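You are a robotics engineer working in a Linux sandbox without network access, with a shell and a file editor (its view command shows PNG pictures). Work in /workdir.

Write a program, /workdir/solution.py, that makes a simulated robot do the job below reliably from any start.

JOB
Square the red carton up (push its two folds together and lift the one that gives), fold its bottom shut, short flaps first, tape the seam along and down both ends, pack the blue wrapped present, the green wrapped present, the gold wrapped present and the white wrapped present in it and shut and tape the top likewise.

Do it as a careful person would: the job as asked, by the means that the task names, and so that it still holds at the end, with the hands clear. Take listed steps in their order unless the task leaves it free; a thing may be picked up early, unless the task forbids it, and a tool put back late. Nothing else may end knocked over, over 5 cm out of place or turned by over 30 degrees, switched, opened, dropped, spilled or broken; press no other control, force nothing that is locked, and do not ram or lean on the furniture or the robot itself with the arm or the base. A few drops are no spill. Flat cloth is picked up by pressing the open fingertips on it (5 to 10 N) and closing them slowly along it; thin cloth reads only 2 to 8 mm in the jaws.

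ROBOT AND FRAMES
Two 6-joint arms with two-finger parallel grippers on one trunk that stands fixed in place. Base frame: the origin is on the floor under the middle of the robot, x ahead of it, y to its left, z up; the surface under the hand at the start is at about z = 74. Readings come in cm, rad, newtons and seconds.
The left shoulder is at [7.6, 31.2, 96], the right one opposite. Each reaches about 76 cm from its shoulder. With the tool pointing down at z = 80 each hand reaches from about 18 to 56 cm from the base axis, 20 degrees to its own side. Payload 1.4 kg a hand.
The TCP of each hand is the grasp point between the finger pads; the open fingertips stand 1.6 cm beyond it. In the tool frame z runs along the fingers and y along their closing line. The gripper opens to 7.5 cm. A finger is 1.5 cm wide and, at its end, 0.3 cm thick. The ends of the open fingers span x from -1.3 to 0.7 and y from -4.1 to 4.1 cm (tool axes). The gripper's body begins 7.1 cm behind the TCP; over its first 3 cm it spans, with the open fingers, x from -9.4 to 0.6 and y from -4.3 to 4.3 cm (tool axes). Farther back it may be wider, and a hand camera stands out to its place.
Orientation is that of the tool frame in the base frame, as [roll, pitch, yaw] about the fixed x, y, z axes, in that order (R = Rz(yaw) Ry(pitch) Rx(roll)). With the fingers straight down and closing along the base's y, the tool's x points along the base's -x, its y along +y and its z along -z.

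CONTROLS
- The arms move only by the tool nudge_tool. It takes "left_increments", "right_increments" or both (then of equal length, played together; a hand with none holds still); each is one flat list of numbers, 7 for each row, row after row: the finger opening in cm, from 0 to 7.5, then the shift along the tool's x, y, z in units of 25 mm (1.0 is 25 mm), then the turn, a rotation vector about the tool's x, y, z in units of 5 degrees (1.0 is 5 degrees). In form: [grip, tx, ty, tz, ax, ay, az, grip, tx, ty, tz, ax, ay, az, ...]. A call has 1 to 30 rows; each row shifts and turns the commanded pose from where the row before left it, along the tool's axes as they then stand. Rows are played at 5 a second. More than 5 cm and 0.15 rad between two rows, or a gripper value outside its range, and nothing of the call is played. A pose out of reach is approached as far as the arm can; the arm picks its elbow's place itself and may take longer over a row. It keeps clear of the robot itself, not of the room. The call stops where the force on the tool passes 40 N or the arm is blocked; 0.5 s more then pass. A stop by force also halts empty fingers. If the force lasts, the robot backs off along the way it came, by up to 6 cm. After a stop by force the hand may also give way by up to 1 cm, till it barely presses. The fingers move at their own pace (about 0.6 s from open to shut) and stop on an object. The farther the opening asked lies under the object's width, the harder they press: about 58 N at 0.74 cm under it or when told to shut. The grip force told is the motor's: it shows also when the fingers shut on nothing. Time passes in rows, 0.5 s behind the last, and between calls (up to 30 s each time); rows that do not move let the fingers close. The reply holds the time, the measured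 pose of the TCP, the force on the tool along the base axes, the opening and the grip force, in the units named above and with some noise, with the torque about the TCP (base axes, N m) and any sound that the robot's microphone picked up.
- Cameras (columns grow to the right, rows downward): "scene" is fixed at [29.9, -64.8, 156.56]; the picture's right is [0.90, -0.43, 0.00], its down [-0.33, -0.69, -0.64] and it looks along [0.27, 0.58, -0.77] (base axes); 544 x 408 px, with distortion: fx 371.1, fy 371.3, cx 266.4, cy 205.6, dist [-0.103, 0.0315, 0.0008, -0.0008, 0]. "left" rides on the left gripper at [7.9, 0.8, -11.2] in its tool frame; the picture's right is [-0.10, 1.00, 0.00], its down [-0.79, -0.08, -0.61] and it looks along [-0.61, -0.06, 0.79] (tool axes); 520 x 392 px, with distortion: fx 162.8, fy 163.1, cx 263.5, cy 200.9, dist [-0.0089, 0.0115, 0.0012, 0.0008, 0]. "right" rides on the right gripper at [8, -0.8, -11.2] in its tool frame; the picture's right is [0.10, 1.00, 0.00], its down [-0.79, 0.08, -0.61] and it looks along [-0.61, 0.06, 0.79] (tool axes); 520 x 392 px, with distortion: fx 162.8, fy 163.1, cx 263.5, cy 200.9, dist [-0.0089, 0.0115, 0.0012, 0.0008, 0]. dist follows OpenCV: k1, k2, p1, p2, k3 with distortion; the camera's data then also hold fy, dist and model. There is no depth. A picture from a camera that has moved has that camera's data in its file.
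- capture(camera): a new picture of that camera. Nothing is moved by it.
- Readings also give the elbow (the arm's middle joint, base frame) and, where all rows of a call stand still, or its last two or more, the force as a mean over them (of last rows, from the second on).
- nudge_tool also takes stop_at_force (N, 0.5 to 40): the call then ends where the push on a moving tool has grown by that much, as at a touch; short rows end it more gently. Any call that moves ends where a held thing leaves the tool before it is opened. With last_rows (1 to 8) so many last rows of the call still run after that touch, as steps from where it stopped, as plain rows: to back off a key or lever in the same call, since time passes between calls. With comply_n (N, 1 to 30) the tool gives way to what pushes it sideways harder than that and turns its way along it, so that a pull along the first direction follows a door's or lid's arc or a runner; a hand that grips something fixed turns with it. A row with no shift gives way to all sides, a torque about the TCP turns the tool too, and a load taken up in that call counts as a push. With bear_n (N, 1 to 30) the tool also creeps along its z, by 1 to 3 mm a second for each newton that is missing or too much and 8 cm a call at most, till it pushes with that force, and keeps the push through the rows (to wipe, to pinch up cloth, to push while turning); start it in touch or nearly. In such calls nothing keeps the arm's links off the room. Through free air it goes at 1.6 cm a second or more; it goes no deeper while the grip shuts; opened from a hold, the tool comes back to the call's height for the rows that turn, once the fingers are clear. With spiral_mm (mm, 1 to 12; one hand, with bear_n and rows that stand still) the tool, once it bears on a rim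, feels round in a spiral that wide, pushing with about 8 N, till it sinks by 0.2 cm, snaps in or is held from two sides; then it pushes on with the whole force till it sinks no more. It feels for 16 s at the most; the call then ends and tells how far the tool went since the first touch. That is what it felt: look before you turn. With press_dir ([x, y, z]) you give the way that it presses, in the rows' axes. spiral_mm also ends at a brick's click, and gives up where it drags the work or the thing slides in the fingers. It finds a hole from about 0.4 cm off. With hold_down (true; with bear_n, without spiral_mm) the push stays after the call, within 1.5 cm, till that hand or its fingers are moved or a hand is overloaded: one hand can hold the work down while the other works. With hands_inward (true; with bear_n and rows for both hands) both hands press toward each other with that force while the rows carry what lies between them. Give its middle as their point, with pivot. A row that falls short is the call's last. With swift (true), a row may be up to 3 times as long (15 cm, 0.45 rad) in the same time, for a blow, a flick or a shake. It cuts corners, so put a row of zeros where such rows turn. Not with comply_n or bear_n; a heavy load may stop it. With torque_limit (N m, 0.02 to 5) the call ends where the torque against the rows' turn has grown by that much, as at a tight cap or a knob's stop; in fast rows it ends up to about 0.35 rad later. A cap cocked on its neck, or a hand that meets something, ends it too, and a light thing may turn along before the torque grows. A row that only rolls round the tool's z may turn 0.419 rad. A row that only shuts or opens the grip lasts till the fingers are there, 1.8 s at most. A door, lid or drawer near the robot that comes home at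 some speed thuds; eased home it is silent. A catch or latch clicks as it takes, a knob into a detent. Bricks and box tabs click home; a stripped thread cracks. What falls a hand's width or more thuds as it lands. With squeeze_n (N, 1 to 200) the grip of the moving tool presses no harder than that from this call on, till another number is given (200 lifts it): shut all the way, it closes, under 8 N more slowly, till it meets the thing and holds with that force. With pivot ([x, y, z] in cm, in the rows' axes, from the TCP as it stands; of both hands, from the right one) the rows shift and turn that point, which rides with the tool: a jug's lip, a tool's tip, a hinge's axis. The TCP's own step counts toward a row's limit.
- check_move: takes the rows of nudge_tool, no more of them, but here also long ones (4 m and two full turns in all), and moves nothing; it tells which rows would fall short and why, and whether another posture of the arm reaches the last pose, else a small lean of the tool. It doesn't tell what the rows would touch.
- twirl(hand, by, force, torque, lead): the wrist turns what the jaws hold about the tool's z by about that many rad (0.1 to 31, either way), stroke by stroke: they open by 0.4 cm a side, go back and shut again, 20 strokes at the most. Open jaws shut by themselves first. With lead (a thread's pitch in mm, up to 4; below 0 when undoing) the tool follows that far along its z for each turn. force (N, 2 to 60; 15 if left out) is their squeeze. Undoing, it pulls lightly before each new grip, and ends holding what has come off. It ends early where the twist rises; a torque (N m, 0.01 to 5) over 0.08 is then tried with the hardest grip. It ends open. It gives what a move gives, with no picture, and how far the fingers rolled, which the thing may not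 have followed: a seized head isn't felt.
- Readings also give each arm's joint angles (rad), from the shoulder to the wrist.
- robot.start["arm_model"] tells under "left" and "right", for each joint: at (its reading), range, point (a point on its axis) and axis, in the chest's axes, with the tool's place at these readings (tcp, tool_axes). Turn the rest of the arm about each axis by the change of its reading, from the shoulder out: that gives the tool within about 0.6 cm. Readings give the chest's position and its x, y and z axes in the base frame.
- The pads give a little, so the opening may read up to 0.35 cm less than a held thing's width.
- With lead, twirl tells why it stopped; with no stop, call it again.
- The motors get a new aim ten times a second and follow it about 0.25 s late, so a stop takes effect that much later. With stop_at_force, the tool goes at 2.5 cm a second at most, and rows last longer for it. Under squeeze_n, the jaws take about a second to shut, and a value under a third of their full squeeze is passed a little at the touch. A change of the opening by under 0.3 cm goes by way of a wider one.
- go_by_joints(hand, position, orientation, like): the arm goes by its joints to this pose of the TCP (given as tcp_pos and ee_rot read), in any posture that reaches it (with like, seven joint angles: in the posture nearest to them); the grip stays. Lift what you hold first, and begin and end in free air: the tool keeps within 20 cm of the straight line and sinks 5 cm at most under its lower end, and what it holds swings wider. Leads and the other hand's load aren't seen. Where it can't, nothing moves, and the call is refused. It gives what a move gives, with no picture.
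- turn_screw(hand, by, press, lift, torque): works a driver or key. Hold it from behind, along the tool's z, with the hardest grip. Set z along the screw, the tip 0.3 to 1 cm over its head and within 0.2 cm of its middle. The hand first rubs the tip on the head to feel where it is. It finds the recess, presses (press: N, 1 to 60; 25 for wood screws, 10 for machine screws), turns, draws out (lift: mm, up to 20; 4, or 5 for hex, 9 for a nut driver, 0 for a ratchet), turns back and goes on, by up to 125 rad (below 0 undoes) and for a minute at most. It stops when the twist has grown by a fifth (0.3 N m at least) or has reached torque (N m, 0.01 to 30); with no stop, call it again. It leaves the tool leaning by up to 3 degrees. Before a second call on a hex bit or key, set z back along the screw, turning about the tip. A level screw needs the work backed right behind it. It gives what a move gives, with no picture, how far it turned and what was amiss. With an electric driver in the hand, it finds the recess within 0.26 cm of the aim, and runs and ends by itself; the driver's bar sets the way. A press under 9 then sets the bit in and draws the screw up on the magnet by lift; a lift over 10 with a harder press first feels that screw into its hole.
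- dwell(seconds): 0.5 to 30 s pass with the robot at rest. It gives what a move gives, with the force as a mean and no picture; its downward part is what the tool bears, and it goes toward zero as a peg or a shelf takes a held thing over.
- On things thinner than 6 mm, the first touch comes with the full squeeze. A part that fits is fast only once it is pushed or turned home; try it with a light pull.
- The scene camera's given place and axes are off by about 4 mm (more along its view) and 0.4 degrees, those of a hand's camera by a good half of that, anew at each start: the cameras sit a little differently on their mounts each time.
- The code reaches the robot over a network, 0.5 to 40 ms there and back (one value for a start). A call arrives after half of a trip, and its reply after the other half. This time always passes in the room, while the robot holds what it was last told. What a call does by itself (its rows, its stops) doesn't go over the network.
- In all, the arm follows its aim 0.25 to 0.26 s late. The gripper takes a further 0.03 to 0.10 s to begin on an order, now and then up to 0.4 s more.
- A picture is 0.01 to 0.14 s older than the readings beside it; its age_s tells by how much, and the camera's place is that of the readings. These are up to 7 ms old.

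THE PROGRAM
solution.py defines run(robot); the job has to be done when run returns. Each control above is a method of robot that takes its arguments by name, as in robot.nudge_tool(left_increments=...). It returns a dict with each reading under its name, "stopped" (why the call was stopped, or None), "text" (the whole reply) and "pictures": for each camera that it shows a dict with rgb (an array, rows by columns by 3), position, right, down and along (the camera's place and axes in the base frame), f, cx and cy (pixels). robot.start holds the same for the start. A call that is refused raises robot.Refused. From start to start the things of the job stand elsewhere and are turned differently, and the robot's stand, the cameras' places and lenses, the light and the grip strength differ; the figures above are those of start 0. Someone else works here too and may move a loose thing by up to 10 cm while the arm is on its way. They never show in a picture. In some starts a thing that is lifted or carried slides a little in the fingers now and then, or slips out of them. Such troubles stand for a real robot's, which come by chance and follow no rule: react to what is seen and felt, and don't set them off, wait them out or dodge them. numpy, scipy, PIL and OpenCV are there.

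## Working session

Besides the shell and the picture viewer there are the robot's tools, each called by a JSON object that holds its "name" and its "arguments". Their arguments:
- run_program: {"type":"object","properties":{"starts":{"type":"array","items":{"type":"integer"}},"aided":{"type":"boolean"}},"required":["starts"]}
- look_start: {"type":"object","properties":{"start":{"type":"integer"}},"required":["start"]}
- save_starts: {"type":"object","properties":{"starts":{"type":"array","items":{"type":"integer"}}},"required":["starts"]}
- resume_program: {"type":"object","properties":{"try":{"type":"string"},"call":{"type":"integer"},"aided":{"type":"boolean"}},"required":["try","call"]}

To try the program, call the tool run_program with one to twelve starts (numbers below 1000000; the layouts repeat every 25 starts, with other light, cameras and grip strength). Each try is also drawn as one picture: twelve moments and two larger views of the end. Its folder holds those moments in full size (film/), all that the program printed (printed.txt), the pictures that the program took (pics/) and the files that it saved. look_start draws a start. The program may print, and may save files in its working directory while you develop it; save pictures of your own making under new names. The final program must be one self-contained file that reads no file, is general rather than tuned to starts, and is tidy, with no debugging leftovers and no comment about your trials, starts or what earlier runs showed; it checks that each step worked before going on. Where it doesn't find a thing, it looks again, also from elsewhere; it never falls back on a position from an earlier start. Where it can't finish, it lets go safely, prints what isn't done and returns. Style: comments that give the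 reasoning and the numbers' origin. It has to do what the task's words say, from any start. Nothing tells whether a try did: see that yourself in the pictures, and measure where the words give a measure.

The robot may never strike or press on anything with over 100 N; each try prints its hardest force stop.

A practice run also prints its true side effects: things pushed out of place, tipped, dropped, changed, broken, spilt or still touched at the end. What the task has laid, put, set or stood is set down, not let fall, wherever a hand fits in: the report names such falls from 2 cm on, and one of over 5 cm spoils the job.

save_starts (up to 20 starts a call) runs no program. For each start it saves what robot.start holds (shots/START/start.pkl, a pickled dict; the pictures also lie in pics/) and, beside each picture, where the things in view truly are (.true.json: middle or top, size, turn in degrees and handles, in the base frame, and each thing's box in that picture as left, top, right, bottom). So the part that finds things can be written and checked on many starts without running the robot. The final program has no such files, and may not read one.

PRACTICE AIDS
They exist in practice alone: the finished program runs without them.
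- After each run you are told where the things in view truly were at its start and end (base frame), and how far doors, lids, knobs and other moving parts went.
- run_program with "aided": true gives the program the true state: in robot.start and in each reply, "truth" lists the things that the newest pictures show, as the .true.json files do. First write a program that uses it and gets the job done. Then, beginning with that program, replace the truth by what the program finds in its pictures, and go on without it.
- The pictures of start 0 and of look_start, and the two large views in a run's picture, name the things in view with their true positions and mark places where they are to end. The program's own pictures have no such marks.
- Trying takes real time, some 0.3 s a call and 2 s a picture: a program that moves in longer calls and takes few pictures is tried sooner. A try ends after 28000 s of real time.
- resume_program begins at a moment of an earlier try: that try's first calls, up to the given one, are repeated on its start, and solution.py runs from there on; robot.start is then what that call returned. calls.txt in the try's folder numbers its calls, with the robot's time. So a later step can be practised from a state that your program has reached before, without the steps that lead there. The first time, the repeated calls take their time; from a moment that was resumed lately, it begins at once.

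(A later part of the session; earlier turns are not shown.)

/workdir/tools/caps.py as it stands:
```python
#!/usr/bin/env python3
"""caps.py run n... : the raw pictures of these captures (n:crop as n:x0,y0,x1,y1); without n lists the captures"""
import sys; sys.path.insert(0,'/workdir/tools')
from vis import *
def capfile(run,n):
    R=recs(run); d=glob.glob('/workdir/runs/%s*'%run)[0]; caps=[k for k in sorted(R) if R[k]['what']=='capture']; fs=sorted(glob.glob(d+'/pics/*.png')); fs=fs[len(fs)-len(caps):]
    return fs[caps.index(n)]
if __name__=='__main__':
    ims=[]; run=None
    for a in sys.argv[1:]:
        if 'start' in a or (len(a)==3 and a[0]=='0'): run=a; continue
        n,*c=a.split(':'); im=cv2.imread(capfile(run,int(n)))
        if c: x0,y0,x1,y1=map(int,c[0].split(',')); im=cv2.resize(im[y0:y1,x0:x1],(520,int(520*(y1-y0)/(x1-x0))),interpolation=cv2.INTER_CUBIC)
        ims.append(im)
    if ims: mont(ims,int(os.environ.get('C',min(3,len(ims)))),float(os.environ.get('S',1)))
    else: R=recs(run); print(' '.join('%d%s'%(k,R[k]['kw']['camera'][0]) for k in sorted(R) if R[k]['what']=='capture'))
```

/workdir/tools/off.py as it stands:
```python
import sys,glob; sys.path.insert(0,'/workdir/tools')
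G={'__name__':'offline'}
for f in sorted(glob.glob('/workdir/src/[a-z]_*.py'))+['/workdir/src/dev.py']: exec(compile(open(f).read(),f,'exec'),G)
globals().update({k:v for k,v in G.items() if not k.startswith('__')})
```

```bash
cd /workdir && sed -n 1,110p src/c_see.py; sed -n 240,340p src/c_see.py
```

```text
# ---------------------------------------------------------------- seeing

# Tints against the table (see View), and how far from each a pixel still counts for it.
COLOURS = dict(table=(0, 0, -.03, .2), red=(.85, .2, 0, .55), blue=(-.25, .85, -.15, .6), green=(-.7, .1, -.1, .5),
               gold=(-.05, -.28, .06, .27), white=(-.17, .3, .1, .25), steel=(-.6, .8, -.1, .45), orange=(.22, -.4, -.05, .32))


class View:
    """A picture without its lens distortion, and the camera that took it."""

    def __init__(self, picture, pivot=None):
        self.arm = None
        self.focal = np.array([picture['f'], picture.get('fy', picture['f'])])
        self.middle = np.array([picture['cx'], picture['cy']])
        K = np.array([[self.focal[0], 0, self.middle[0]], [0, self.focal[1], self.middle[1]], [0, 0, 1]])
        dist = np.array(picture.get('dist', np.zeros(5)), float)
        rgb = np.ascontiguousarray(picture['rgb'])
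        self.rgb = cv2.undistort(rgb, K, dist).astype(np.float32)
        self.open = cv2.undistort(np.full(rgb.shape[:2], 255, np.uint8), K, dist) == 255
        self.place = np.array(picture['position'], float)
        self.axes = np.column_stack([picture[k] for k in ('right', 'down', 'along')])
        # The camera is off its reading by a shift and a turn about the pivot, and these depend on the robot's errors.
        self.pivot = self.place if pivot is None else pivot
        self.error, self.depends = np.zeros(6), None
        # Colours as log ratios to green, which shade does not change.
        logs = np.log(cv2.GaussianBlur(self.rgb, (0, 0), .7) + 2)
        self.red, self.blue, self.light = logs[..., 0] - logs[..., 1], logs[..., 2] - logs[..., 1], np.exp(logs.max(-1))
        # The bright wood of the table is the reference against colour cast and exposure.
        colour = np.stack([self.red, self.blue, .3 * logs.max(-1)], -1)
        wood = colour[self.open & (abs(self.red - .25) < .15) & (abs(self.blue + .45) < .15) & (self.light > 100)]
        self.tint = colour - (np.median(wood, 0) if len(wood) > 2000 else [.25, -.45, 1.52])

    def camera(self, error=None):
        error = self.error if error is None else error
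        turn = rot(error[3:], 1)
        return self.pivot + error[:3] + turn @ (self.place - self.pivot), turn @ self.axes

    def project(self, points, error=None):
        place, axes = self.camera(error)
        local = (points - place) @ axes
        return self.middle + self.focal * local[..., :2] / np.maximum(local[..., 2:], 1e-3)

    def rays(self, pixels):
        flat = (pixels - self.middle) / self.focal
        return np.concatenate([flat, np.ones_like(flat[..., :1])], -1) @ self.camera()[1].T

    def on_level(self, pixels, z):
        place, rays = self.camera()[0], self.rays(pixels)
        return place + rays * (z - place[2]) / np.minimum(rays[..., 2:], -1e-3)

    def read(self, image, pixels):
        """The image at these pixels; zero outside."""
        u, v = np.moveaxis(np.clip(pixels + 1.5, 0, np.array(image.shape[1::-1]) + 1).astype(int), -1, 0)
        return np.pad(image, [(1, 1)] * 2 + [(0, 0)] * (image.ndim - 2))[v, u]

    def cover(self, centres, radii):
        """Leaves out what these balls may hide."""
        place = self.camera()[0]
        small = np.moveaxis(np.mgrid[:self.open.shape[0]:4, :self.open.shape[1]:4][::-1], 0, -1) + 1.5
        way = norm(centres - place)
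        hidden = (unit(self.rays(small)) @ (centres - place).T > np.sqrt(np.maximum(way ** 2 - radii ** 2, 0))).any(-1)
        self.open &= ~np.kron(hidden, np.ones((4, 4), bool))[:self.open.shape[0], :self.open.shape[1]]

    def hide(self, points, by=2):
        """Leaves out the convex hull of these points."""
        place, axes = self.camera()
        if ((points - place) @ axes[:, 2]).min() > .5:
            hull = cv2.convexHull(self.project(points).round().astype(np.int32))
            self.open &= ~grow(cv2.fillConvexPoly(np.zeros(self.open.shape, np.uint8), hull, 1), by)

    def likeness(self, name):
        """From 1 at this colour down to -1 well away from it; 0 where the view is not open."""
        *colour, radius = COLOURS[name]
        return np.clip(2 - 2 * norm(self.tint - colour) / radius, -1, 1) * self.open

    def carton_mask(self, bridge=0):
        """Red, without ribbons and the small pictures on the leaflet. Parts hang together across gaps of twice bridge pixels."""
        red = grow(shrink(self.red > .8, 1), 1)
        labels = cv2.connectedComponents(grow(red, bridge).astype(np.uint8))[1] * red
        areas = np.r_[0, np.bincount(labels.ravel())[1:]]
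        return (areas > .12 * areas.max())[labels]

    def border(self, mask):
        """Points on the border of a mask, set onto the steepest change of colour, with their outward normals."""
        v, u = np.nonzero(mask & ~shrink(mask, 1) & shrink(self.open, 3))
        soft = cv2.GaussianBlur(mask.astype(np.float32), (0, 0), 1.8)
        normals = -unit(np.stack([np.gradient(soft, axis=a)[v, u] for a in (1, 0)], -1) + 1e-9)
        steps = np.arange(-2, 4.1, .5)
        line = np.stack([u, v], -1)[:, None] + normals[:, None] * col(steps)
        colours = np.stack([map_coordinates(self.rgb[..., c], line.T[::-1], order=1, mode='nearest').T for c in range(3)], -1)
        change = norm(np.diff(colours, axis=1)) ** 3 + 1e-9
        return line[:, 0] + normals * col(change @ (steps[:-1] + 2.25) / change.sum(1)), normals


def shrink(mask, by):
    return cv2.erode(mask.astype(np.uint8), np.ones((2 * by + 1,) * 2), borderValue=0) > 0


def grow(mask, by):
    return cv2.dilate(mask.astype(np.uint8), np.ones((2 * by + 1,) * 2)) > 0


def hits(solid, origin, rays):
    """Which rays meet a solid: boxes given as centres, axes and half sizes."""
    centres, axes, half = solid
    start, way = np.einsum('bi,bij->bj', origin - centres, axes), np.einsum('ni,bij->nbj', rays, axes) + 1e-12
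    near, far = (-start - np.sign(way) * half) / way, (-start + np.sign(way) * half) / way
    return (np.maximum(near.max(-1), 0) < far.min(-1)).any(-1)
    first = np.argmax(share > .68)
    return ways[2 + first + share[first:first + 5].argmax()] if share.max() > .68 else ways[np.argmin(seen > 8)]


# ---------------------------------------------------------------- the things
# Size, wrapping and ribbon, in the order in which the job names them.
PRESENTS = dict(blue=((11.5, 5.2, 3.8), 'gold'), green=((8.5, 5.5, 4), 'red'),
                gold=((7, 5, 3.4), 'blue'), white=((7.5, 5.4, 4), 'red'))
RIBBON = .9
LEAFLET = np.array([19.3, 42, 26.5])     # it stands like a tent, with its ridge over the middle
# The gun from the middle of its handle: x towards the roller, y towards the roll, z across.
ROLL, ROLLER, GUN_HALF = np.array([12.4, 2.45, 0]), np.array([23.4, -3.3, 0]), 2.9
HANDLE, HUB = np.array([6, 1.05, 1.0]), 3.65


def called(name):
    return name + ' present' if name in PRESENTS else name


def present_marks(name):
    size, ribbon = PRESENTS[name]
    a, b, c = np.diag(size) / 2
    marks = []
    # The ribbon crosses on the top and runs down the middle of each side. It is thin, so it counts double.
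    for middle, u, v in ((2 * c, a, b), (c + a, b, c), (c - a, -b, c), (c + b, -a, c), (c - b, a, c)):
        du, dv = unit(u) * RIBBON / 2, unit(v) * RIBBON / 2 * (v is b)
        marks += 2 * (patch(middle, du, v, ribbon, 1) + (patch(middle, u, dv, ribbon, 1) if v is b else []))
        for i, j in grid((-1, 1), (-1, 1)):
            marks += patch(middle + i * (u + du) / 2 + j * (v + dv) / 2, (u - du) / 2, (v - dv) / 2, name, .9)
    return marks


def gun_marks():
    top = 2 * GUN_HALF * Z
    return (patch(Z * (GUN_HALF + HANDLE[2]) + X, X * HANDLE[0], Y * HANDLE[1], 'steel', 1) * 2
            + patch(ROLL + top, 2.6 * X, 2.6 * Y, 'steel', 1)
            + [m for a in range(0, 360, 20) for m in patch(ROLL + top + 4.6 * az(a), .6 * X, .6 * Y, 'orange', 2)])


def leaflet_marks():
    """The white margin along its lower edge, the reddest pictures above that, and table before and beside it."""
    up, half = unit(LEAFLET * [.5, 0, 1]), LEAFLET[1] / 2 * Y
    return (patch(1.2 * up, up, half, 'white', 1) + patch(-.9 * X, .8 * X, half, 'table', 1)
            + [m for y in (-5.3, -15.8) for m in patch(7.3 * up + y * Y, 2.2 * up, 2.8 * Y, 'red', 1) * 2]
            + [m for s in (1, -1) for m in patch(s * (half + 1.5 * Y) + .5 * X, .5 * X, 1.5 * Y, 'table', 1) * 4])


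# ---------------------------------------------------------------- the carton
# Inner half length and width, half heights of the long and the short walls, flap and board, as on the carton.
LONG, SHORT, WALLS, FLAP, BOARD = 11., 8., (5.05, 4.7), 8., .35
STANDING, ON_LONG_WALL, ON_SHORT_WALL = np.eye(3), rot(X, 90), rot(Y, 90)


def carton_solid(numbers, stance, table):
    """The twelve boards. numbers: x, y, yaw, the angle between the walls, four upper and four lower flaps.

    The walls and flaps go round from the long one at -y by way of the short one at +x.
    """
    corners = col([-1, 1, 1, -1]) * LONG * X + col([-1, -1, 1, 1]) * SHORT * az(numbers[3])
    along = unit(np.roll(corners, -1, 0) - corners)
    out, length, height = np.cross(along, Z), np.tile([LONG, SHORT], 2), np.tile(WALLS, 2)
    middle = corners + along * col(length) + out * BOARD / 2
    centres, ups = [middle], [np.tile(Z, (4, 1))]
    for end, angles in ((Z, numbers[4:8]), (-Z, numbers[8:12])):
        ups.append(end * col(cos(angles)) - out * col(sin(angles)))
        centres.append(middle + end * col(height) + ups[-1] * FLAP / 2)
    ups, along = np.vstack(ups), np.tile(along, (3, 1))
    turn = rot(Z, numbers[2]) @ stance
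    centres, axes = np.vstack(centres) @ turn.T, turn @ np.stack([along, np.cross(ups, along), ups], -1)
    half = np.c_[np.r_[length, length - .25, length - .25], [BOARD / 2] * 12, np.r_[height, [FLAP / 2] * 8]]
    lowest = (centres[:, 2] - (abs(axes[:, 2]) * half).sum(-1)).min()
    return centres + [numbers[0], numbers[1], table - lowest], axes, half


class Carton:
    def __init__(self, numbers, stance, table):
        self.numbers, self.stance, self.table = np.array(numbers, float), stance, table
        self.solid = carton_solid(self.numbers, stance, table)
        self.centre, self.yaw, self.rack = self.solid[0][:4].mean(0), self.numbers[2], self.numbers[3]
        self.upper, self.axes = self.numbers[4:8], rot(Z, self.yaw) @ stance
        self.rim = self.centre + WALLS[0] * Z

    def changed(self, pose=None, rack=None, upper=None, lower=None, stance=None):
        numbers = self.numbers.copy()
        for where, new in ((slice(0, 3), pose), (3, rack), (slice(4, 8), upper), (slice(8, 12), lower)):
            if new is not None:
                numbers[where] = new
        return Carton(numbers, self.stance if stance is None else stance, self.table)

    def at(self, along=0, across=0, above=0):
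        """A point from the middle of the standing carton's rim: along the seam, to its left, and upwards."""
        return self.rim + az(self.yaw) * col(along) + az(self.yaw + 90) * col(across) + Z * col(above)

    def boards(self):
        return [Box(centre, axes, 2 * half) for centre, axes, half in zip(*self.solid)]

    def bounds(self):
        corners = (np.vstack([board.corners() for board in self.boards()]) - self.centre) @ self.axes
        return Box(self.centre + self.axes @ (corners.min(0) + corners.max(0)) / 2, self.axes, np.ptp(corners, axis=0))
```

```bash
cd /workdir && python3 tools/caps.py 063_start113 | tail -32; cat tools/vis.py; sed -n 1,75p src/e_square.py
```

```text
3s 4l 5r 7s 8r 10s 11l 13s 14l 17l 30s 31l 32r 35l 37l 53s 54l 55r 58s 59l 60r 63s 64l 65r 81s 82l 87s 88l 89r 93s 94l 95r 100s 101l 102r 106s 107l 108r 115s 116l 117r 120s 121l 122r 137s 138l 139r 157s 158l 159r 169s 170l 171r 173r 185r 190r 194r 196s 197l 203s 204l 265s 266l 267r 270s 271l 272r 277s 278l 279r 284s 285l 286r 291s 292l 293r 296s 297l 298r 304s 305l 306r 309s 310l 311r 318s 319l 320r 323r 336s 337l 338r 340r 343r 345r 346s 357s 358l 359r 361r 364r 366r 367s 372r 374r 375s 378r 380r 381s 386r 388r 389s 392r 394r 395s 400r 402r 403s 406r 408r 409s 414r 416r 417s 419s
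import sys; sys.path.insert(0,'/workdir/tools')
from off import *; import off,json,glob,pickle,os
def pic(f):
    f=f[:-4] if f.endswith('.png') else f
    c=json.load(open(f+'.json')); c['rgb']=cv2.imread(f+'.png')[:,:,::-1]; return c
def recs(run): return {x['n']:x for x in pickle.load(open(glob.glob('/workdir/runs/%s*/rec.pkl'%run)[0],'rb'))}
def tpose(x,h): return np.array(x[h+'_tcp_pos']),Rotation.from_euler('xyz',x[h+'_ee_rot']).as_matrix()
def draw(v,solid,spacing=.6,border=None):
    im=v.rgb[:,:,::-1].astype(np.uint8).copy(); im[~v.open]=im[~v.open]//2+np.array([60,0,0],np.uint8)
    if border is not None:
        for p in border[0].round().astype(int): cv2.circle(im,tuple(map(int,p)),0,(255,255,0))
    for s in (solid if isinstance(solid,list) else [solid]):
        m=edge_marks(s,spacing); on,_=outline(v,s,m)
        for p in v.project(marked(s,m[0][on],m[1][on])): cv2.circle(im,(int(p[0]+.5),int(p[1]+.5)),1,(0,255,0),-1)
    return im
def mont(ims,cols,sc=1,out='/workdir/view/a.jpg'):
    ims=[cv2.resize(i,None,fx=sc,fy=sc,interpolation=cv2.INTER_AREA if sc<1 else cv2.INTER_CUBIC) for i in ims]
    H=max(i.shape[0] for i in ims);W=max(i.shape[1] for i in ims); ims=[cv2.copyMakeBorder(i,0,H-i.shape[0],0,W-i.shape[1],0) for i in ims]
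    while len(ims)%cols: ims.append(ims[0]*0)
    cv2.imwrite(out,np.vstack([np.hstack(ims[i:i+cols]) for i in range(0,len(ims),cols)]),[1,90])
def hand_mask(v,p,R,gap):
    """own gripper"""
    v.open&=~grow((abs(v.red)<.3)&(abs(v.blue)<.27)&(v.light<125)&(np.arange(v.red.shape[0])[:,None]>165),1)
def replay_view(run,n):
    """the View of capture n of a run, with the job as it stood"""
    R=recs(run); d=glob.glob('/workdir/runs/%s*'%run)[0]; caps=[k for k in sorted(R) if R[k]['what']=='capture']; fs=sorted(glob.glob(d+'/pics/*.png')); fs=fs[len(fs)-len(caps):]
    x=R[n]; cam=x['kw']['camera']
    class P:
        start=x; n=0; last=x
        def capture(s,camera): return {**x,'pictures':{camera:pic(fs[caps.index(n)])}}
    j=Job(P()); thaw(j,x['job']); return j,j.view(None if cam=='scene' else getattr(j,cam))
off.G['log']=lambda *a:None


# ---------------------------------------------------------------- squaring up
FOLD = LONG + SHORT                       # from the middle of the flat carton to a fold
FLAT = np.array([FOLD + .2, WALLS[0] + FLAP])
SPRING = 42                               # the tube springs back by this much, once it was held bent for 10 s


def footprint_room(job, poses, half, ignore=()):
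    """How far a rectangle on the table, at each of these poses, keeps from the things."""
    rim = np.vstack([grid(np.linspace(-1, 1, 13), (-1, 1), [0]), grid((-1, 1), np.linspace(-1, 1, 9), [0])]) * [*half, 0]
    turns, middles = rot(Z, poses[:, 2]), job.spot(poses.T, 2)[:, None]
    room = np.full(len(poses), 20.)
    for box in job.boxes(('carton', *ignore)):
        inside = abs((box.centre - middles) @ turns)[:, 0, :2] - half
        room = np.minimum(room, np.minimum(box.distance(middles + rim @ np.swapaxes(turns, 1, 2)).min(1), inside.max(1) + 20 * (inside.max(1) > 0)))
    return room


def at_fold(job, arm, pose, along, lean, angles):
    """A hand's fingertips at its fold, as the right fold rises about the crease 16 cm from it.

    The fingers slope by 40 degrees: upright ones would load the wrist too much at the 13 N that start the creases.
    """
    e, t = az(pose[2]), az(pose[2] + 90)
    R = frame(arm.side * e * np.tan(np.radians(40)) - Z + t * col(lean), -t)
    middle = job.spot(pose, BOARD) + t * col(along)
    if arm is job.left:
        return [(middle - (FOLD + .25 + 1.2) * e, R)]
    return [(middle + (LONG - SHORT) * e + (2 * SHORT + .5 + 1.2 * (a == 0)) * (e * cos(a) + Z * sin(a)), R) for a in angles]


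FOLD_HOLDS = grid((-3.5, -2, 0, 2, 3.5), (.15, .35))
FOLD_COST = .03 * abs(FOLD_HOLDS[:, 0] + 1) + .5 * FOLD_HOLDS[:, 1]


def squaring_score(job, poses):
    """How well the flat carton could be squared at each of these poses."""
    score = np.minimum(footprint_room(job, poses, FLAT) + .6, (poses[:, 0] - 9 - job.front) / 2)
    alive = score > 0
    for arm in (job.left, job.right):
        ways = at_fold(job, arm, poses[alive].T[..., None], *FOLD_HOLDS.T, (0, 60, 130))
        rating = job.rate(arm, [(x + Z * .6, R) for x, R in ways], .4, ('carton', 'arm'), .6)
        score[alive] = np.minimum(score[alive], (rating - FOLD_COST + FOLD_COST.min()).max(1))
    # The squared tube is then clamped from both sides, which suits the arms best straight ahead of them.
    tube = job.spot(poses.T) - SHORT * az(poses[:, 2])
    return score - (np.maximum(abs(tube[:, :2] - [42, -10]) - [5, 6], 0) / 10).sum(1) - np.maximum(abs(wrap(poses[:, 2] + 92)) - 12, 0) / 25


def drag_way(job):
    """Poses by which the flat carton gets to a good place for squaring, clear of the things."""
    now = job.carton.numbers[:3]
    axes = [np.arange(-12, 13) * 1.5, np.arange(-16, 17) * 1.5, wrap(-90 - now[2]) // 12 * 6 + np.arange(-20, 21) * 6]
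    poses, shape = now + grid(*axes), [len(axis) for axis in axes]
    room = np.minimum(footprint_room(job, poses, FLAT), poses[:, 0] - 6 - job.front)
    toll = (1 + 4 * np.maximum(2 - room, 0) ** 2).reshape(shape)
    cost = np.where((poses == now).all(1), 0, np.inf).reshape(shape)
    steps = generate_binary_structure(3, 3)
    for _ in range(60):
        for around, length in ((generate_binary_structure(3, 1), 1), (generate_binary_structure(3, 2), 1.4), (steps, 1.7)):
            cost = np.minimum(cost, minimum_filter(cost, footprint=around, mode='nearest') + length * toll)
    good = np.nonzero((room > 0) & (abs(wrap(poses[:, 2] + 90)) < 32))[0]
    merit = squaring_score(job, poses[good]) - .006 * cost.ravel()[good]
    way = [np.array(np.unravel_index(good[merit.argmax()], shape))]
    while cost[tuple(way[0])] > 0:
        moves = grid(*[(-1, 0, 1)] * 3).astype(int)
        near = np.clip(way[0] + moves, 0, np.array(shape) - 1)
        way.insert(0, near[np.argmin(cost[tuple(near.T)] + np.where(moves.any(1), .99 * norm(moves), 1e9) * toll[tuple(way[0])])])
    return poses[np.ravel_multi_index(np.array(way).T, shape)]


def drag(job, way):
    """Drags the flat carton under two fingertips. Only steep ones grip it better than the table does."""
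    spots = grid(np.linspace(-16, 16, 9), (-10, -5, 0, 5, 10))
    options = np.array([(*spot, heading, dip) for spot in spots for heading in (-30, 0, 30) for dip in (62, 70, 80)])
```

```bash
cd /workdir && sed -n 75,110p src/e_square.py; sed -n 190,232p src/c_see.py; python3 tools/caps.py 063_start113 35 37 343 345 366 381 >/dev/null; cat runs/063_start113/calls.txt | sed -n 326,332p | cut -c1-150
```

```text
    options = np.array([(*spot, heading, dip) for spot in spots for heading in (-30, 0, 30) for dip in (62, 70, 80)])

    def track(arm, u, v, heading, dip):
        points = [job.spot(pose, 1.1) + az(pose[2]) * col(u) + az(pose[2] + 90) * col(v) for pose in way]
        return [(x, aim(arm.bearing(x) + heading, dip)) for x in points]

    merits = []
    for arm in (job.left, job.right):
        poses = track(arm, *options.T)
        rating = job.rate(arm, [(x + Z, R) for x, R in poses[::3] + poses[-1:]], 0, ('carton', 'arm'), 1)
        merits.append((np.minimum(rating, .5) + options[:, 3] / 60 - abs(options[:, 2]) / 600).reshape(len(spots), -1))
    # The farther apart, the better they turn it; the left one has to stay left of the other, and the middle between.
    ends = [np.array([x for x, _ in track(job.left, *spots.T, 0, 90)])[k] for k in (0, -1)]
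    apart = np.minimum(*[norm(x[:, None] - x) * ((x[:, None] - x)[..., 1] > 8) for x in ends])
    pairs = np.minimum(merits[0].max(1)[:, None], merits[1].max(1)) + np.minimum(apart, 28) / 25 - norm(spots[:, None] + spots) / 60
    for best in np.argsort(-pairs.ravel()):
        tracks = {arm: track(arm, *options.reshape(len(spots), -1, 4)[k, merit[k].argmax()])
                  for arm, merit, k in zip((job.left, job.right), merits, np.unravel_index(best, pairs.shape))}
        if job.apart(*tracks.values(), 0) > 4:
            break
    job.take_up({arm: (poses[0][0] + 4 * Z, poses[0][1], 0) for arm, poses in tracks.items()})
    job.move({arm: [Aim(*poses[0], force=-Z), Aim(force=-3.5 * Z)] for arm, poses in tracks.items()}, 1)
    # The soft arms would trail by over 1 cm, so they lead with the table's friction.
    job.move({arm: [Aim(x, R, force=1.5 * (x - before) / max(norm(x - before), .7) - 3.5 * Z)
                    for (before, _), (x, R) in zip(poses, poses[1:])] for arm, poses in tracks.items()}, .8)
    job.move({arm: [Aim(arm.point()), Aim(arm.point() + 12 * Z, aim(arm.bearing(arm.p), 52))] for arm in tracks}, 2)
    job.expect(job.carton.changed(way[-1]))
    job.look(job.left, job.right, shift=4, rack=0)


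def lay_out(job):
    """Drags the flat carton to where both hands get at its folds, unless it lies well."""
    for _ in range(8):
        now = squaring_score(job, job.carton.numbers[None, :3])[0]
        if now > .6:
            return
    return numbers, found / (shown + 10), (now[len(free):], covariance[len(free):, len(free):])


def patch(middle, first, second, colour, spacing=.7):
    """Marks (place, normal, colour, area) on a rectangle with these half sides; it faces first x second."""
    counts = [int(2 * norm(side) / spacing) + 1 for side in (first, second)]
    spots = grid(*[(2 * np.arange(n) + 1) / n - 1 for n in counts]) @ [first, second] + middle
    facing = np.cross(first, second)
    return [(*spot, *unit(facing), list(COLOURS).index(colour), 4 * norm(facing) / len(spots)) for spot in spots]


def locate(views, marks, poses, table):
    """The pose (x, y, yaw) on the table, near one of those given, at which coloured marks suit the pictures best."""
    marks = np.random.default_rng(0).permutation(np.array(marks))
    used, colour = np.unique(marks[:, 6].astype(int), return_inverse=True)
    sharp = [np.stack([view.likeness(list(COLOURS)[k]) for k in used], -1).astype(np.float32) for view in views]
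    soft = [cv2.GaussianBlur(likeness, (0, 0), 1.2).reshape(likeness.shape) for likeness in sharp]

    def scores(poses, maps, some=slice(None)):
        turns, total = np.swapaxes(rot(Z, poses[:, 2]), 1, 2), 0
        points = marks[some, :3] @ turns + np.c_[poses[:, :2], np.full(len(poses), table)][:, None]
        for view, likeness in zip(views, maps):
            # A mark counts by the area that it shows to the camera.
            shown = np.maximum(((marks[some, 3:6] @ turns) * unit(view.camera()[0] - points)).sum(-1), 0) * marks[some, 7]
            found = np.take_along_axis(view.read(likeness, view.project(points)), colour[some][None, :, None], -1)
            kinds = np.eye(len(used))[colour[some]]
            sums, areas = (shown * found[..., 0]) @ kinds, shown @ kinds + 1e-9
            # One colour alone is not enough: much in the room is plain white.
            total += sums.sum(-1) / areas.sum(-1) + .5 * np.minimum((sums / areas).min(-1) + .3, 0)
        return total / len(views)

    poses = poses[np.argsort(-scores(poses, soft, slice(48)))[:600]]
    for step, keep in ((.5, 12), (.3, 6), (.15, 3), (.08, 1)):
        best = poses[np.argsort(-scores(poses, soft))[:keep]]
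        poses = (best[:, None] + step * grid(*[(-1, 0, 1)] * 2, (-10, -5, 0, 5, 10))).reshape(-1, 3)
    final = scores(poses, sharp)
    return poses[final.argmax()], final.max()


def table_edge(views, inner, outwards):
    """How far the table goes on from a row of points on it: to the first change of tint all along the row, or out of sight."""
    ways, change, seen = np.arange(0, 30, .25), 0, 0
    for view in views:
326 602.7 s nudge_tool
327 605.0 s nudge_tool
328 606.3 s nudge_tool
329 608.4 s nudge_tool
330 610.2 s nudge_tool
331 611.5 s nudge_tool
332 613.2 s nudge_tool
```

View /workdir/view/a.jpg

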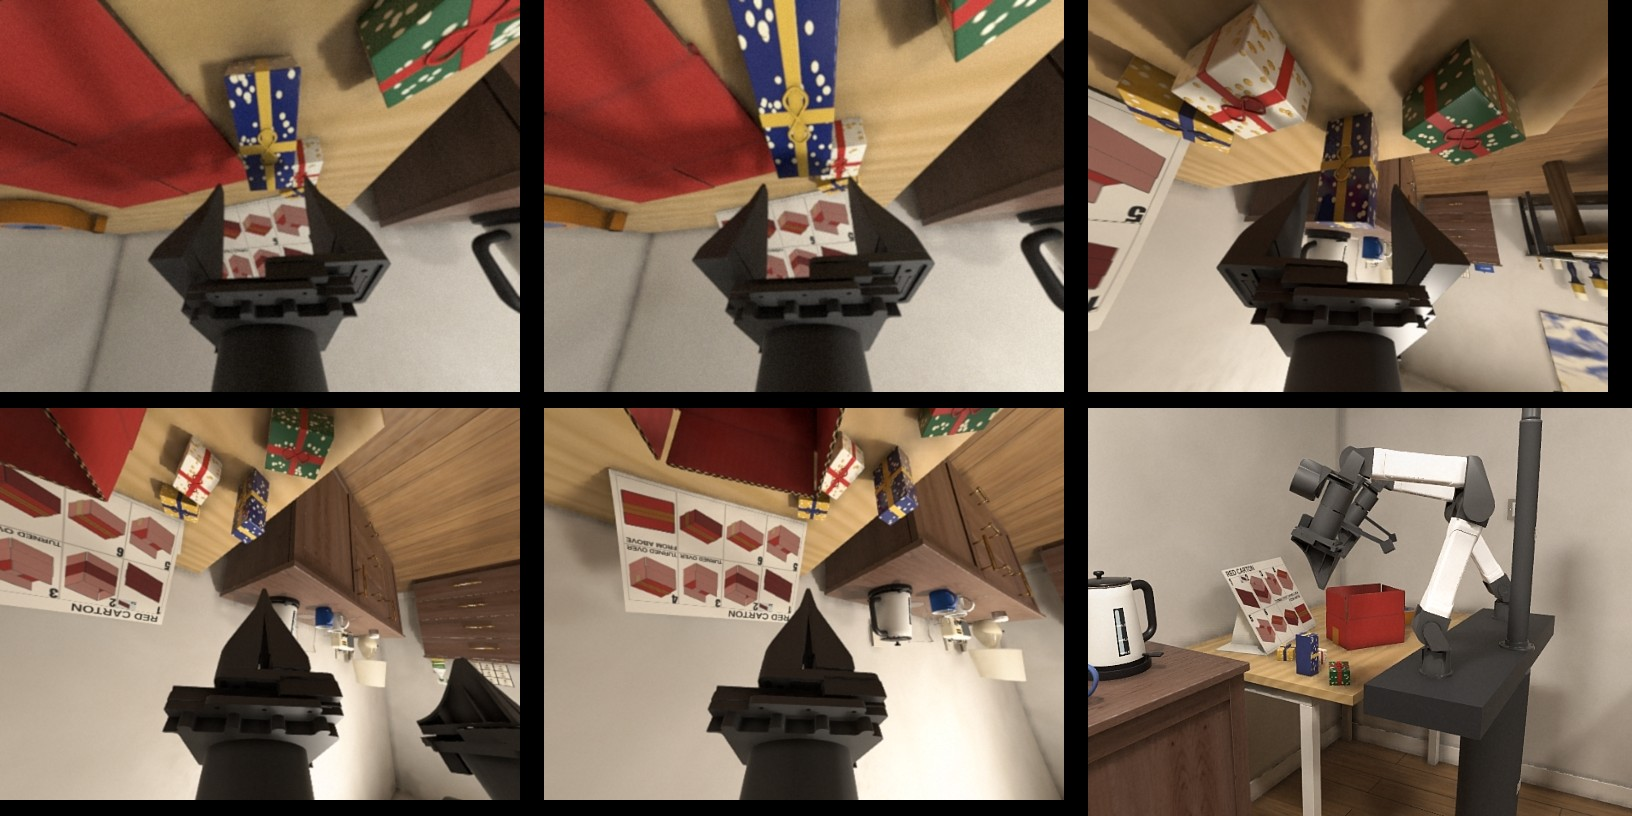

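```bash
cd /workdir && cat tools/dry.py tools/dry_patch.py tools/off.py tools/ed.py; sed -n '/^def swivel/,$p' src/e_square.py
```

```text
#!/usr/bin/env python3
"""dry.py [survey number] : plays solution.py on ideal arms; pictures show what is expected"""
import sys,os,pickle,numpy as np,glob,time
sys.path.insert(0,'/workdir/tools'); from scipy.spatial.transform import Rotation as Rot
os.makedirs('/tmp/dry',exist_ok=True); os.chdir('/tmp/dry')
M={'__name__':'dry'}; exec(compile(open('/workdir/solution.py').read(),'/workdir/solution.py','exec'),M)
Job=M['Job']
def look(s,*arms,guesses=(),**k): return [None]*(len(arms)+1)
Job.look=look; Job.find=lambda s,*a,**k:True; Job.view=lambda s,a=None:None
exec(open('/workdir/tools/dry_patch.py').read(),M)
class Fake:
    Refused=RuntimeError
    def __init__(s,d,state,first):
        s.d,s.first=d,first; s.start=dict(state,text='',stopped=None); s.start.pop('truth',None); s.r=dict(s.start); s.r['time_s']=0
    def setup(s,b): s.bot=b; M['thaw'](b,s.d)
    def capture(s,camera): return dict(s.r,pictures={camera:{}})
    def dwell(s,seconds): return s.r
    def nudge_tool(s,**k):
        s.r=dict(s.r)
        for a in (s.bot.left,s.bot.right):
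            h=a.name
            if h+'_increments' not in k: continue
            p,R=M['forward'](a.side,a.angles(a.p,a.R)[0])[:2]; s.r.update({h+'_tcp_pos':p,h+'_ee_rot':Rot.from_matrix(R).as_euler('xyz'),h+'_finger_gap':max(a.grip,getattr(a,'dry_gap',0))})
        s.r['time_s']+=.5+.2*len(list(k.values())[0])/7
        return s.r
def one(f):
    try: t0=time.time(); M['run'](f); print('dry ok sim %.0f cpu %.1f'%(f.r['time_s'],time.time()-t0))
    except Exception as e:
        import traceback; print(''.join('  line %d %s\n'%(f.lineno,f.line[:140]) for f in traceback.extract_tb(e.__traceback__) if f.filename.endswith('solution.py') and f.name not in('<lambda>','play','row','move','shift','run')),repr(e))
if len(sys.argv)>1:
    for k in sys.argv[1:]:
        M['log']('#### ',k); print(k,end=' ')
        if k.isdigit(): one(Fake(*pickle.load(open('/workdir/view/surveys.pkl','rb'))[int(k)],'clear'))
        else:
            run,step=k.split(':'); n,d,st=pickle.load(open(glob.glob('/workdir/runs/%s*/marks.pkl'%run)[0],'rb'))[step]; one(Fake(d,st,step))
elif M['RESUME']:
    run,step=M['RESUME']; n,d,st=pickle.load(open(glob.glob('/workdir/runs/%s*/marks.pkl'%run)[0],'rb'))[step]; print('resume at call',n); one(Fake(d,st,step))
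_route=Bot.route
def why(s,arm,q,gap):
    c,r=arm.balls(q,gap); out=[('table',c[:,2]-s.table-r)]+[(k,b.distance(c)-r) for k,bs in {**s.things,'stand':STAND}.items() for b in bs]
    o=s.other(arm); out+=[('arm%d'%i,norm(c-a)-b-r) for i,(a,b) in enumerate(zip(*o.balls(o.joints(),o.grip)))]
    k,d=min(out,key=lambda x:x[1].min()); return '%s/ball%d %.1f'%(k,d.argmin(),d.min())
def route(s,arm,goal,gap,least):
    try: return _route(s,arm,goal,gap,least)
    except Trouble: log('DRY route',[why(s,arm,mix(arm.joints(),goal,t),gap) for t in (0,.2,.4,.6,.7,.8,.9,1)]); raise
Bot.route=route
_choose=Bot.choose
def choose(s,arm,options,poses,gap,ignore=(),cost=0,room=2.):
    sc=s.rate(arm,poses(*options.T),gap,ignore,room); k=np.argmax(sc-cost)
    if sc[k]<.4:
        T=s.things; s.things={a:b for a,b in T.items() if a not in ignore}
        log('DRY why',*['[m%.2f %s]'%(m,why(s,arm,q,gap)) for q,m in [arm.angles(x-R@arm.at,R) for x,R,*_ in poses(*options[k])]]); s.things=T
    return _choose(s,arm,options,poses,gap,ignore,cost,room)
Bot.choose=choose
_spy=lambda s,name,arm: setattr(arm,'dry_gap',2.1 if name=='gun' else PRESENTS[name][0][1])
Job.spy=_spy
_go=Roller.go
def go(s,along,above,slope,*a,**k):
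    x,z=_go(s,along,above,slope,*a,**k); s.job.heard='snap' if 49<slope<73 and above<0 else 'rip'
    return (x-1.5 if above>1 and x>12 and slope==74 else x),(z-1.5 if along<-11 and z>0 else z)
Roller.go=go
_pull=pull_in
def pull_in(job,name):
    _pull(job,name); p=job.places[name]; a=job.left if p[1]>0 else job.right; b=a.bearing(job.spot(p)); job.note(name,np.r_[p[:2]-4*az(b)[:2],b+wrap(p[2]-b,180)*.5])
def attempt(job,action,*a): return action(job,*a)
def check_tape(job): job.overlook()
def seen_inside(job,name,side): job.travel(job.right, *in_carton(job, side, 56, 2, 2.5, FLAP + 6)); del job.places[name], job.things[name]; return True
_release=Job.release
def release(s,arm,gap): _release(s,arm,gap); arm.dry_gap=0
Job.release=release
def hub_in_hand(job): return np.ones(3,bool)
import sys,glob; sys.path.insert(0,'/workdir/tools')
G={'__name__':'offline'}
for f in sorted(glob.glob('/workdir/src/[a-z]_*.py'))+['/workdir/src/dev.py']: exec(compile(open(f).read(),f,'exec'),G)
globals().update({k:v for k,v in G.items() if not k.startswith('__')})
def sub(f,a,b,n=1):
    f='/workdir/src/'+f; s=open(f).read(); assert a in s,(f,a); open(f,'w').write(s.replace(a,b,n))
def cut(f,a,b,new):
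    f='/workdir/src/'+f; s=open(f).read(); i=s.index(a); j=s.index(b,i) if b else len(s); open(f,'w').write(s[:i]+new+s[j:])
def swivel(job, goal, *senses):
    """Pinches a standing long flap and slides the carton to the goal, in the given sense or the one that suits the arm."""
    arm = job.right

    def pinch(t, along, lean, face, side, sense, above=0):
        start = job.carton.numbers[:3]
        yaw = start[2] + t * sense * ((goal[2] - start[2]) * sense % 180)
        z = -Z * col(cos(lean)) - az(yaw) * col(sin(lean))
        point = job.spot(mix(start, goal, t), job.carton.rim[2] - job.table + FLAP - 2.2 + above)
        return point + az(yaw) * col(along) + (SHORT + BOARD / 2) * az(yaw + 90 * side), frame(z, np.cross(az(yaw + 90 * face), z))

    options = grid((-6, -3, 0, 3, 6), range(-60, 61, 10), (1, -1), (1, -1), senses or (1, -1))
    job.wanted = None
    job.overlook(job.left)
    for _ in job.until_still():
        hold = job.choose(arm, options, lambda *hold: [pinch(t, *hold, above) for t, above in (
            (0, 6), (0, 0), (.25, 0), (.5, 0), (.75, 0), (1, 0), (1, 6))], 5, ('carton',), abs(options) @ [.02, .002, 0, 0, 0] + (goal[2] - job.carton.yaw) * options[:, 4] % 180 / 900)
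        job.travel(arm, *pinch(0, *hold, 6), 5)
        job.look(job.left, arm, shift=.7)
    arm.move(*pinch(0, *hold, 3))
    arm.move(*pinch(0, *hold), step=1)
    arm.move(grip=0)
    job.guesses = [job.carton]
    job.move({arm: [pinch(t, *hold) for t in np.linspace(.1, 1, 10)]}, 1.5)
    arm.move(grip=4)
    arm.move(*pinch(1, *hold, 7), step=1.5)
    job.expect(job.carton.changed(goal))
    job.look(job.left, arm)
    job.wanted = goal
```

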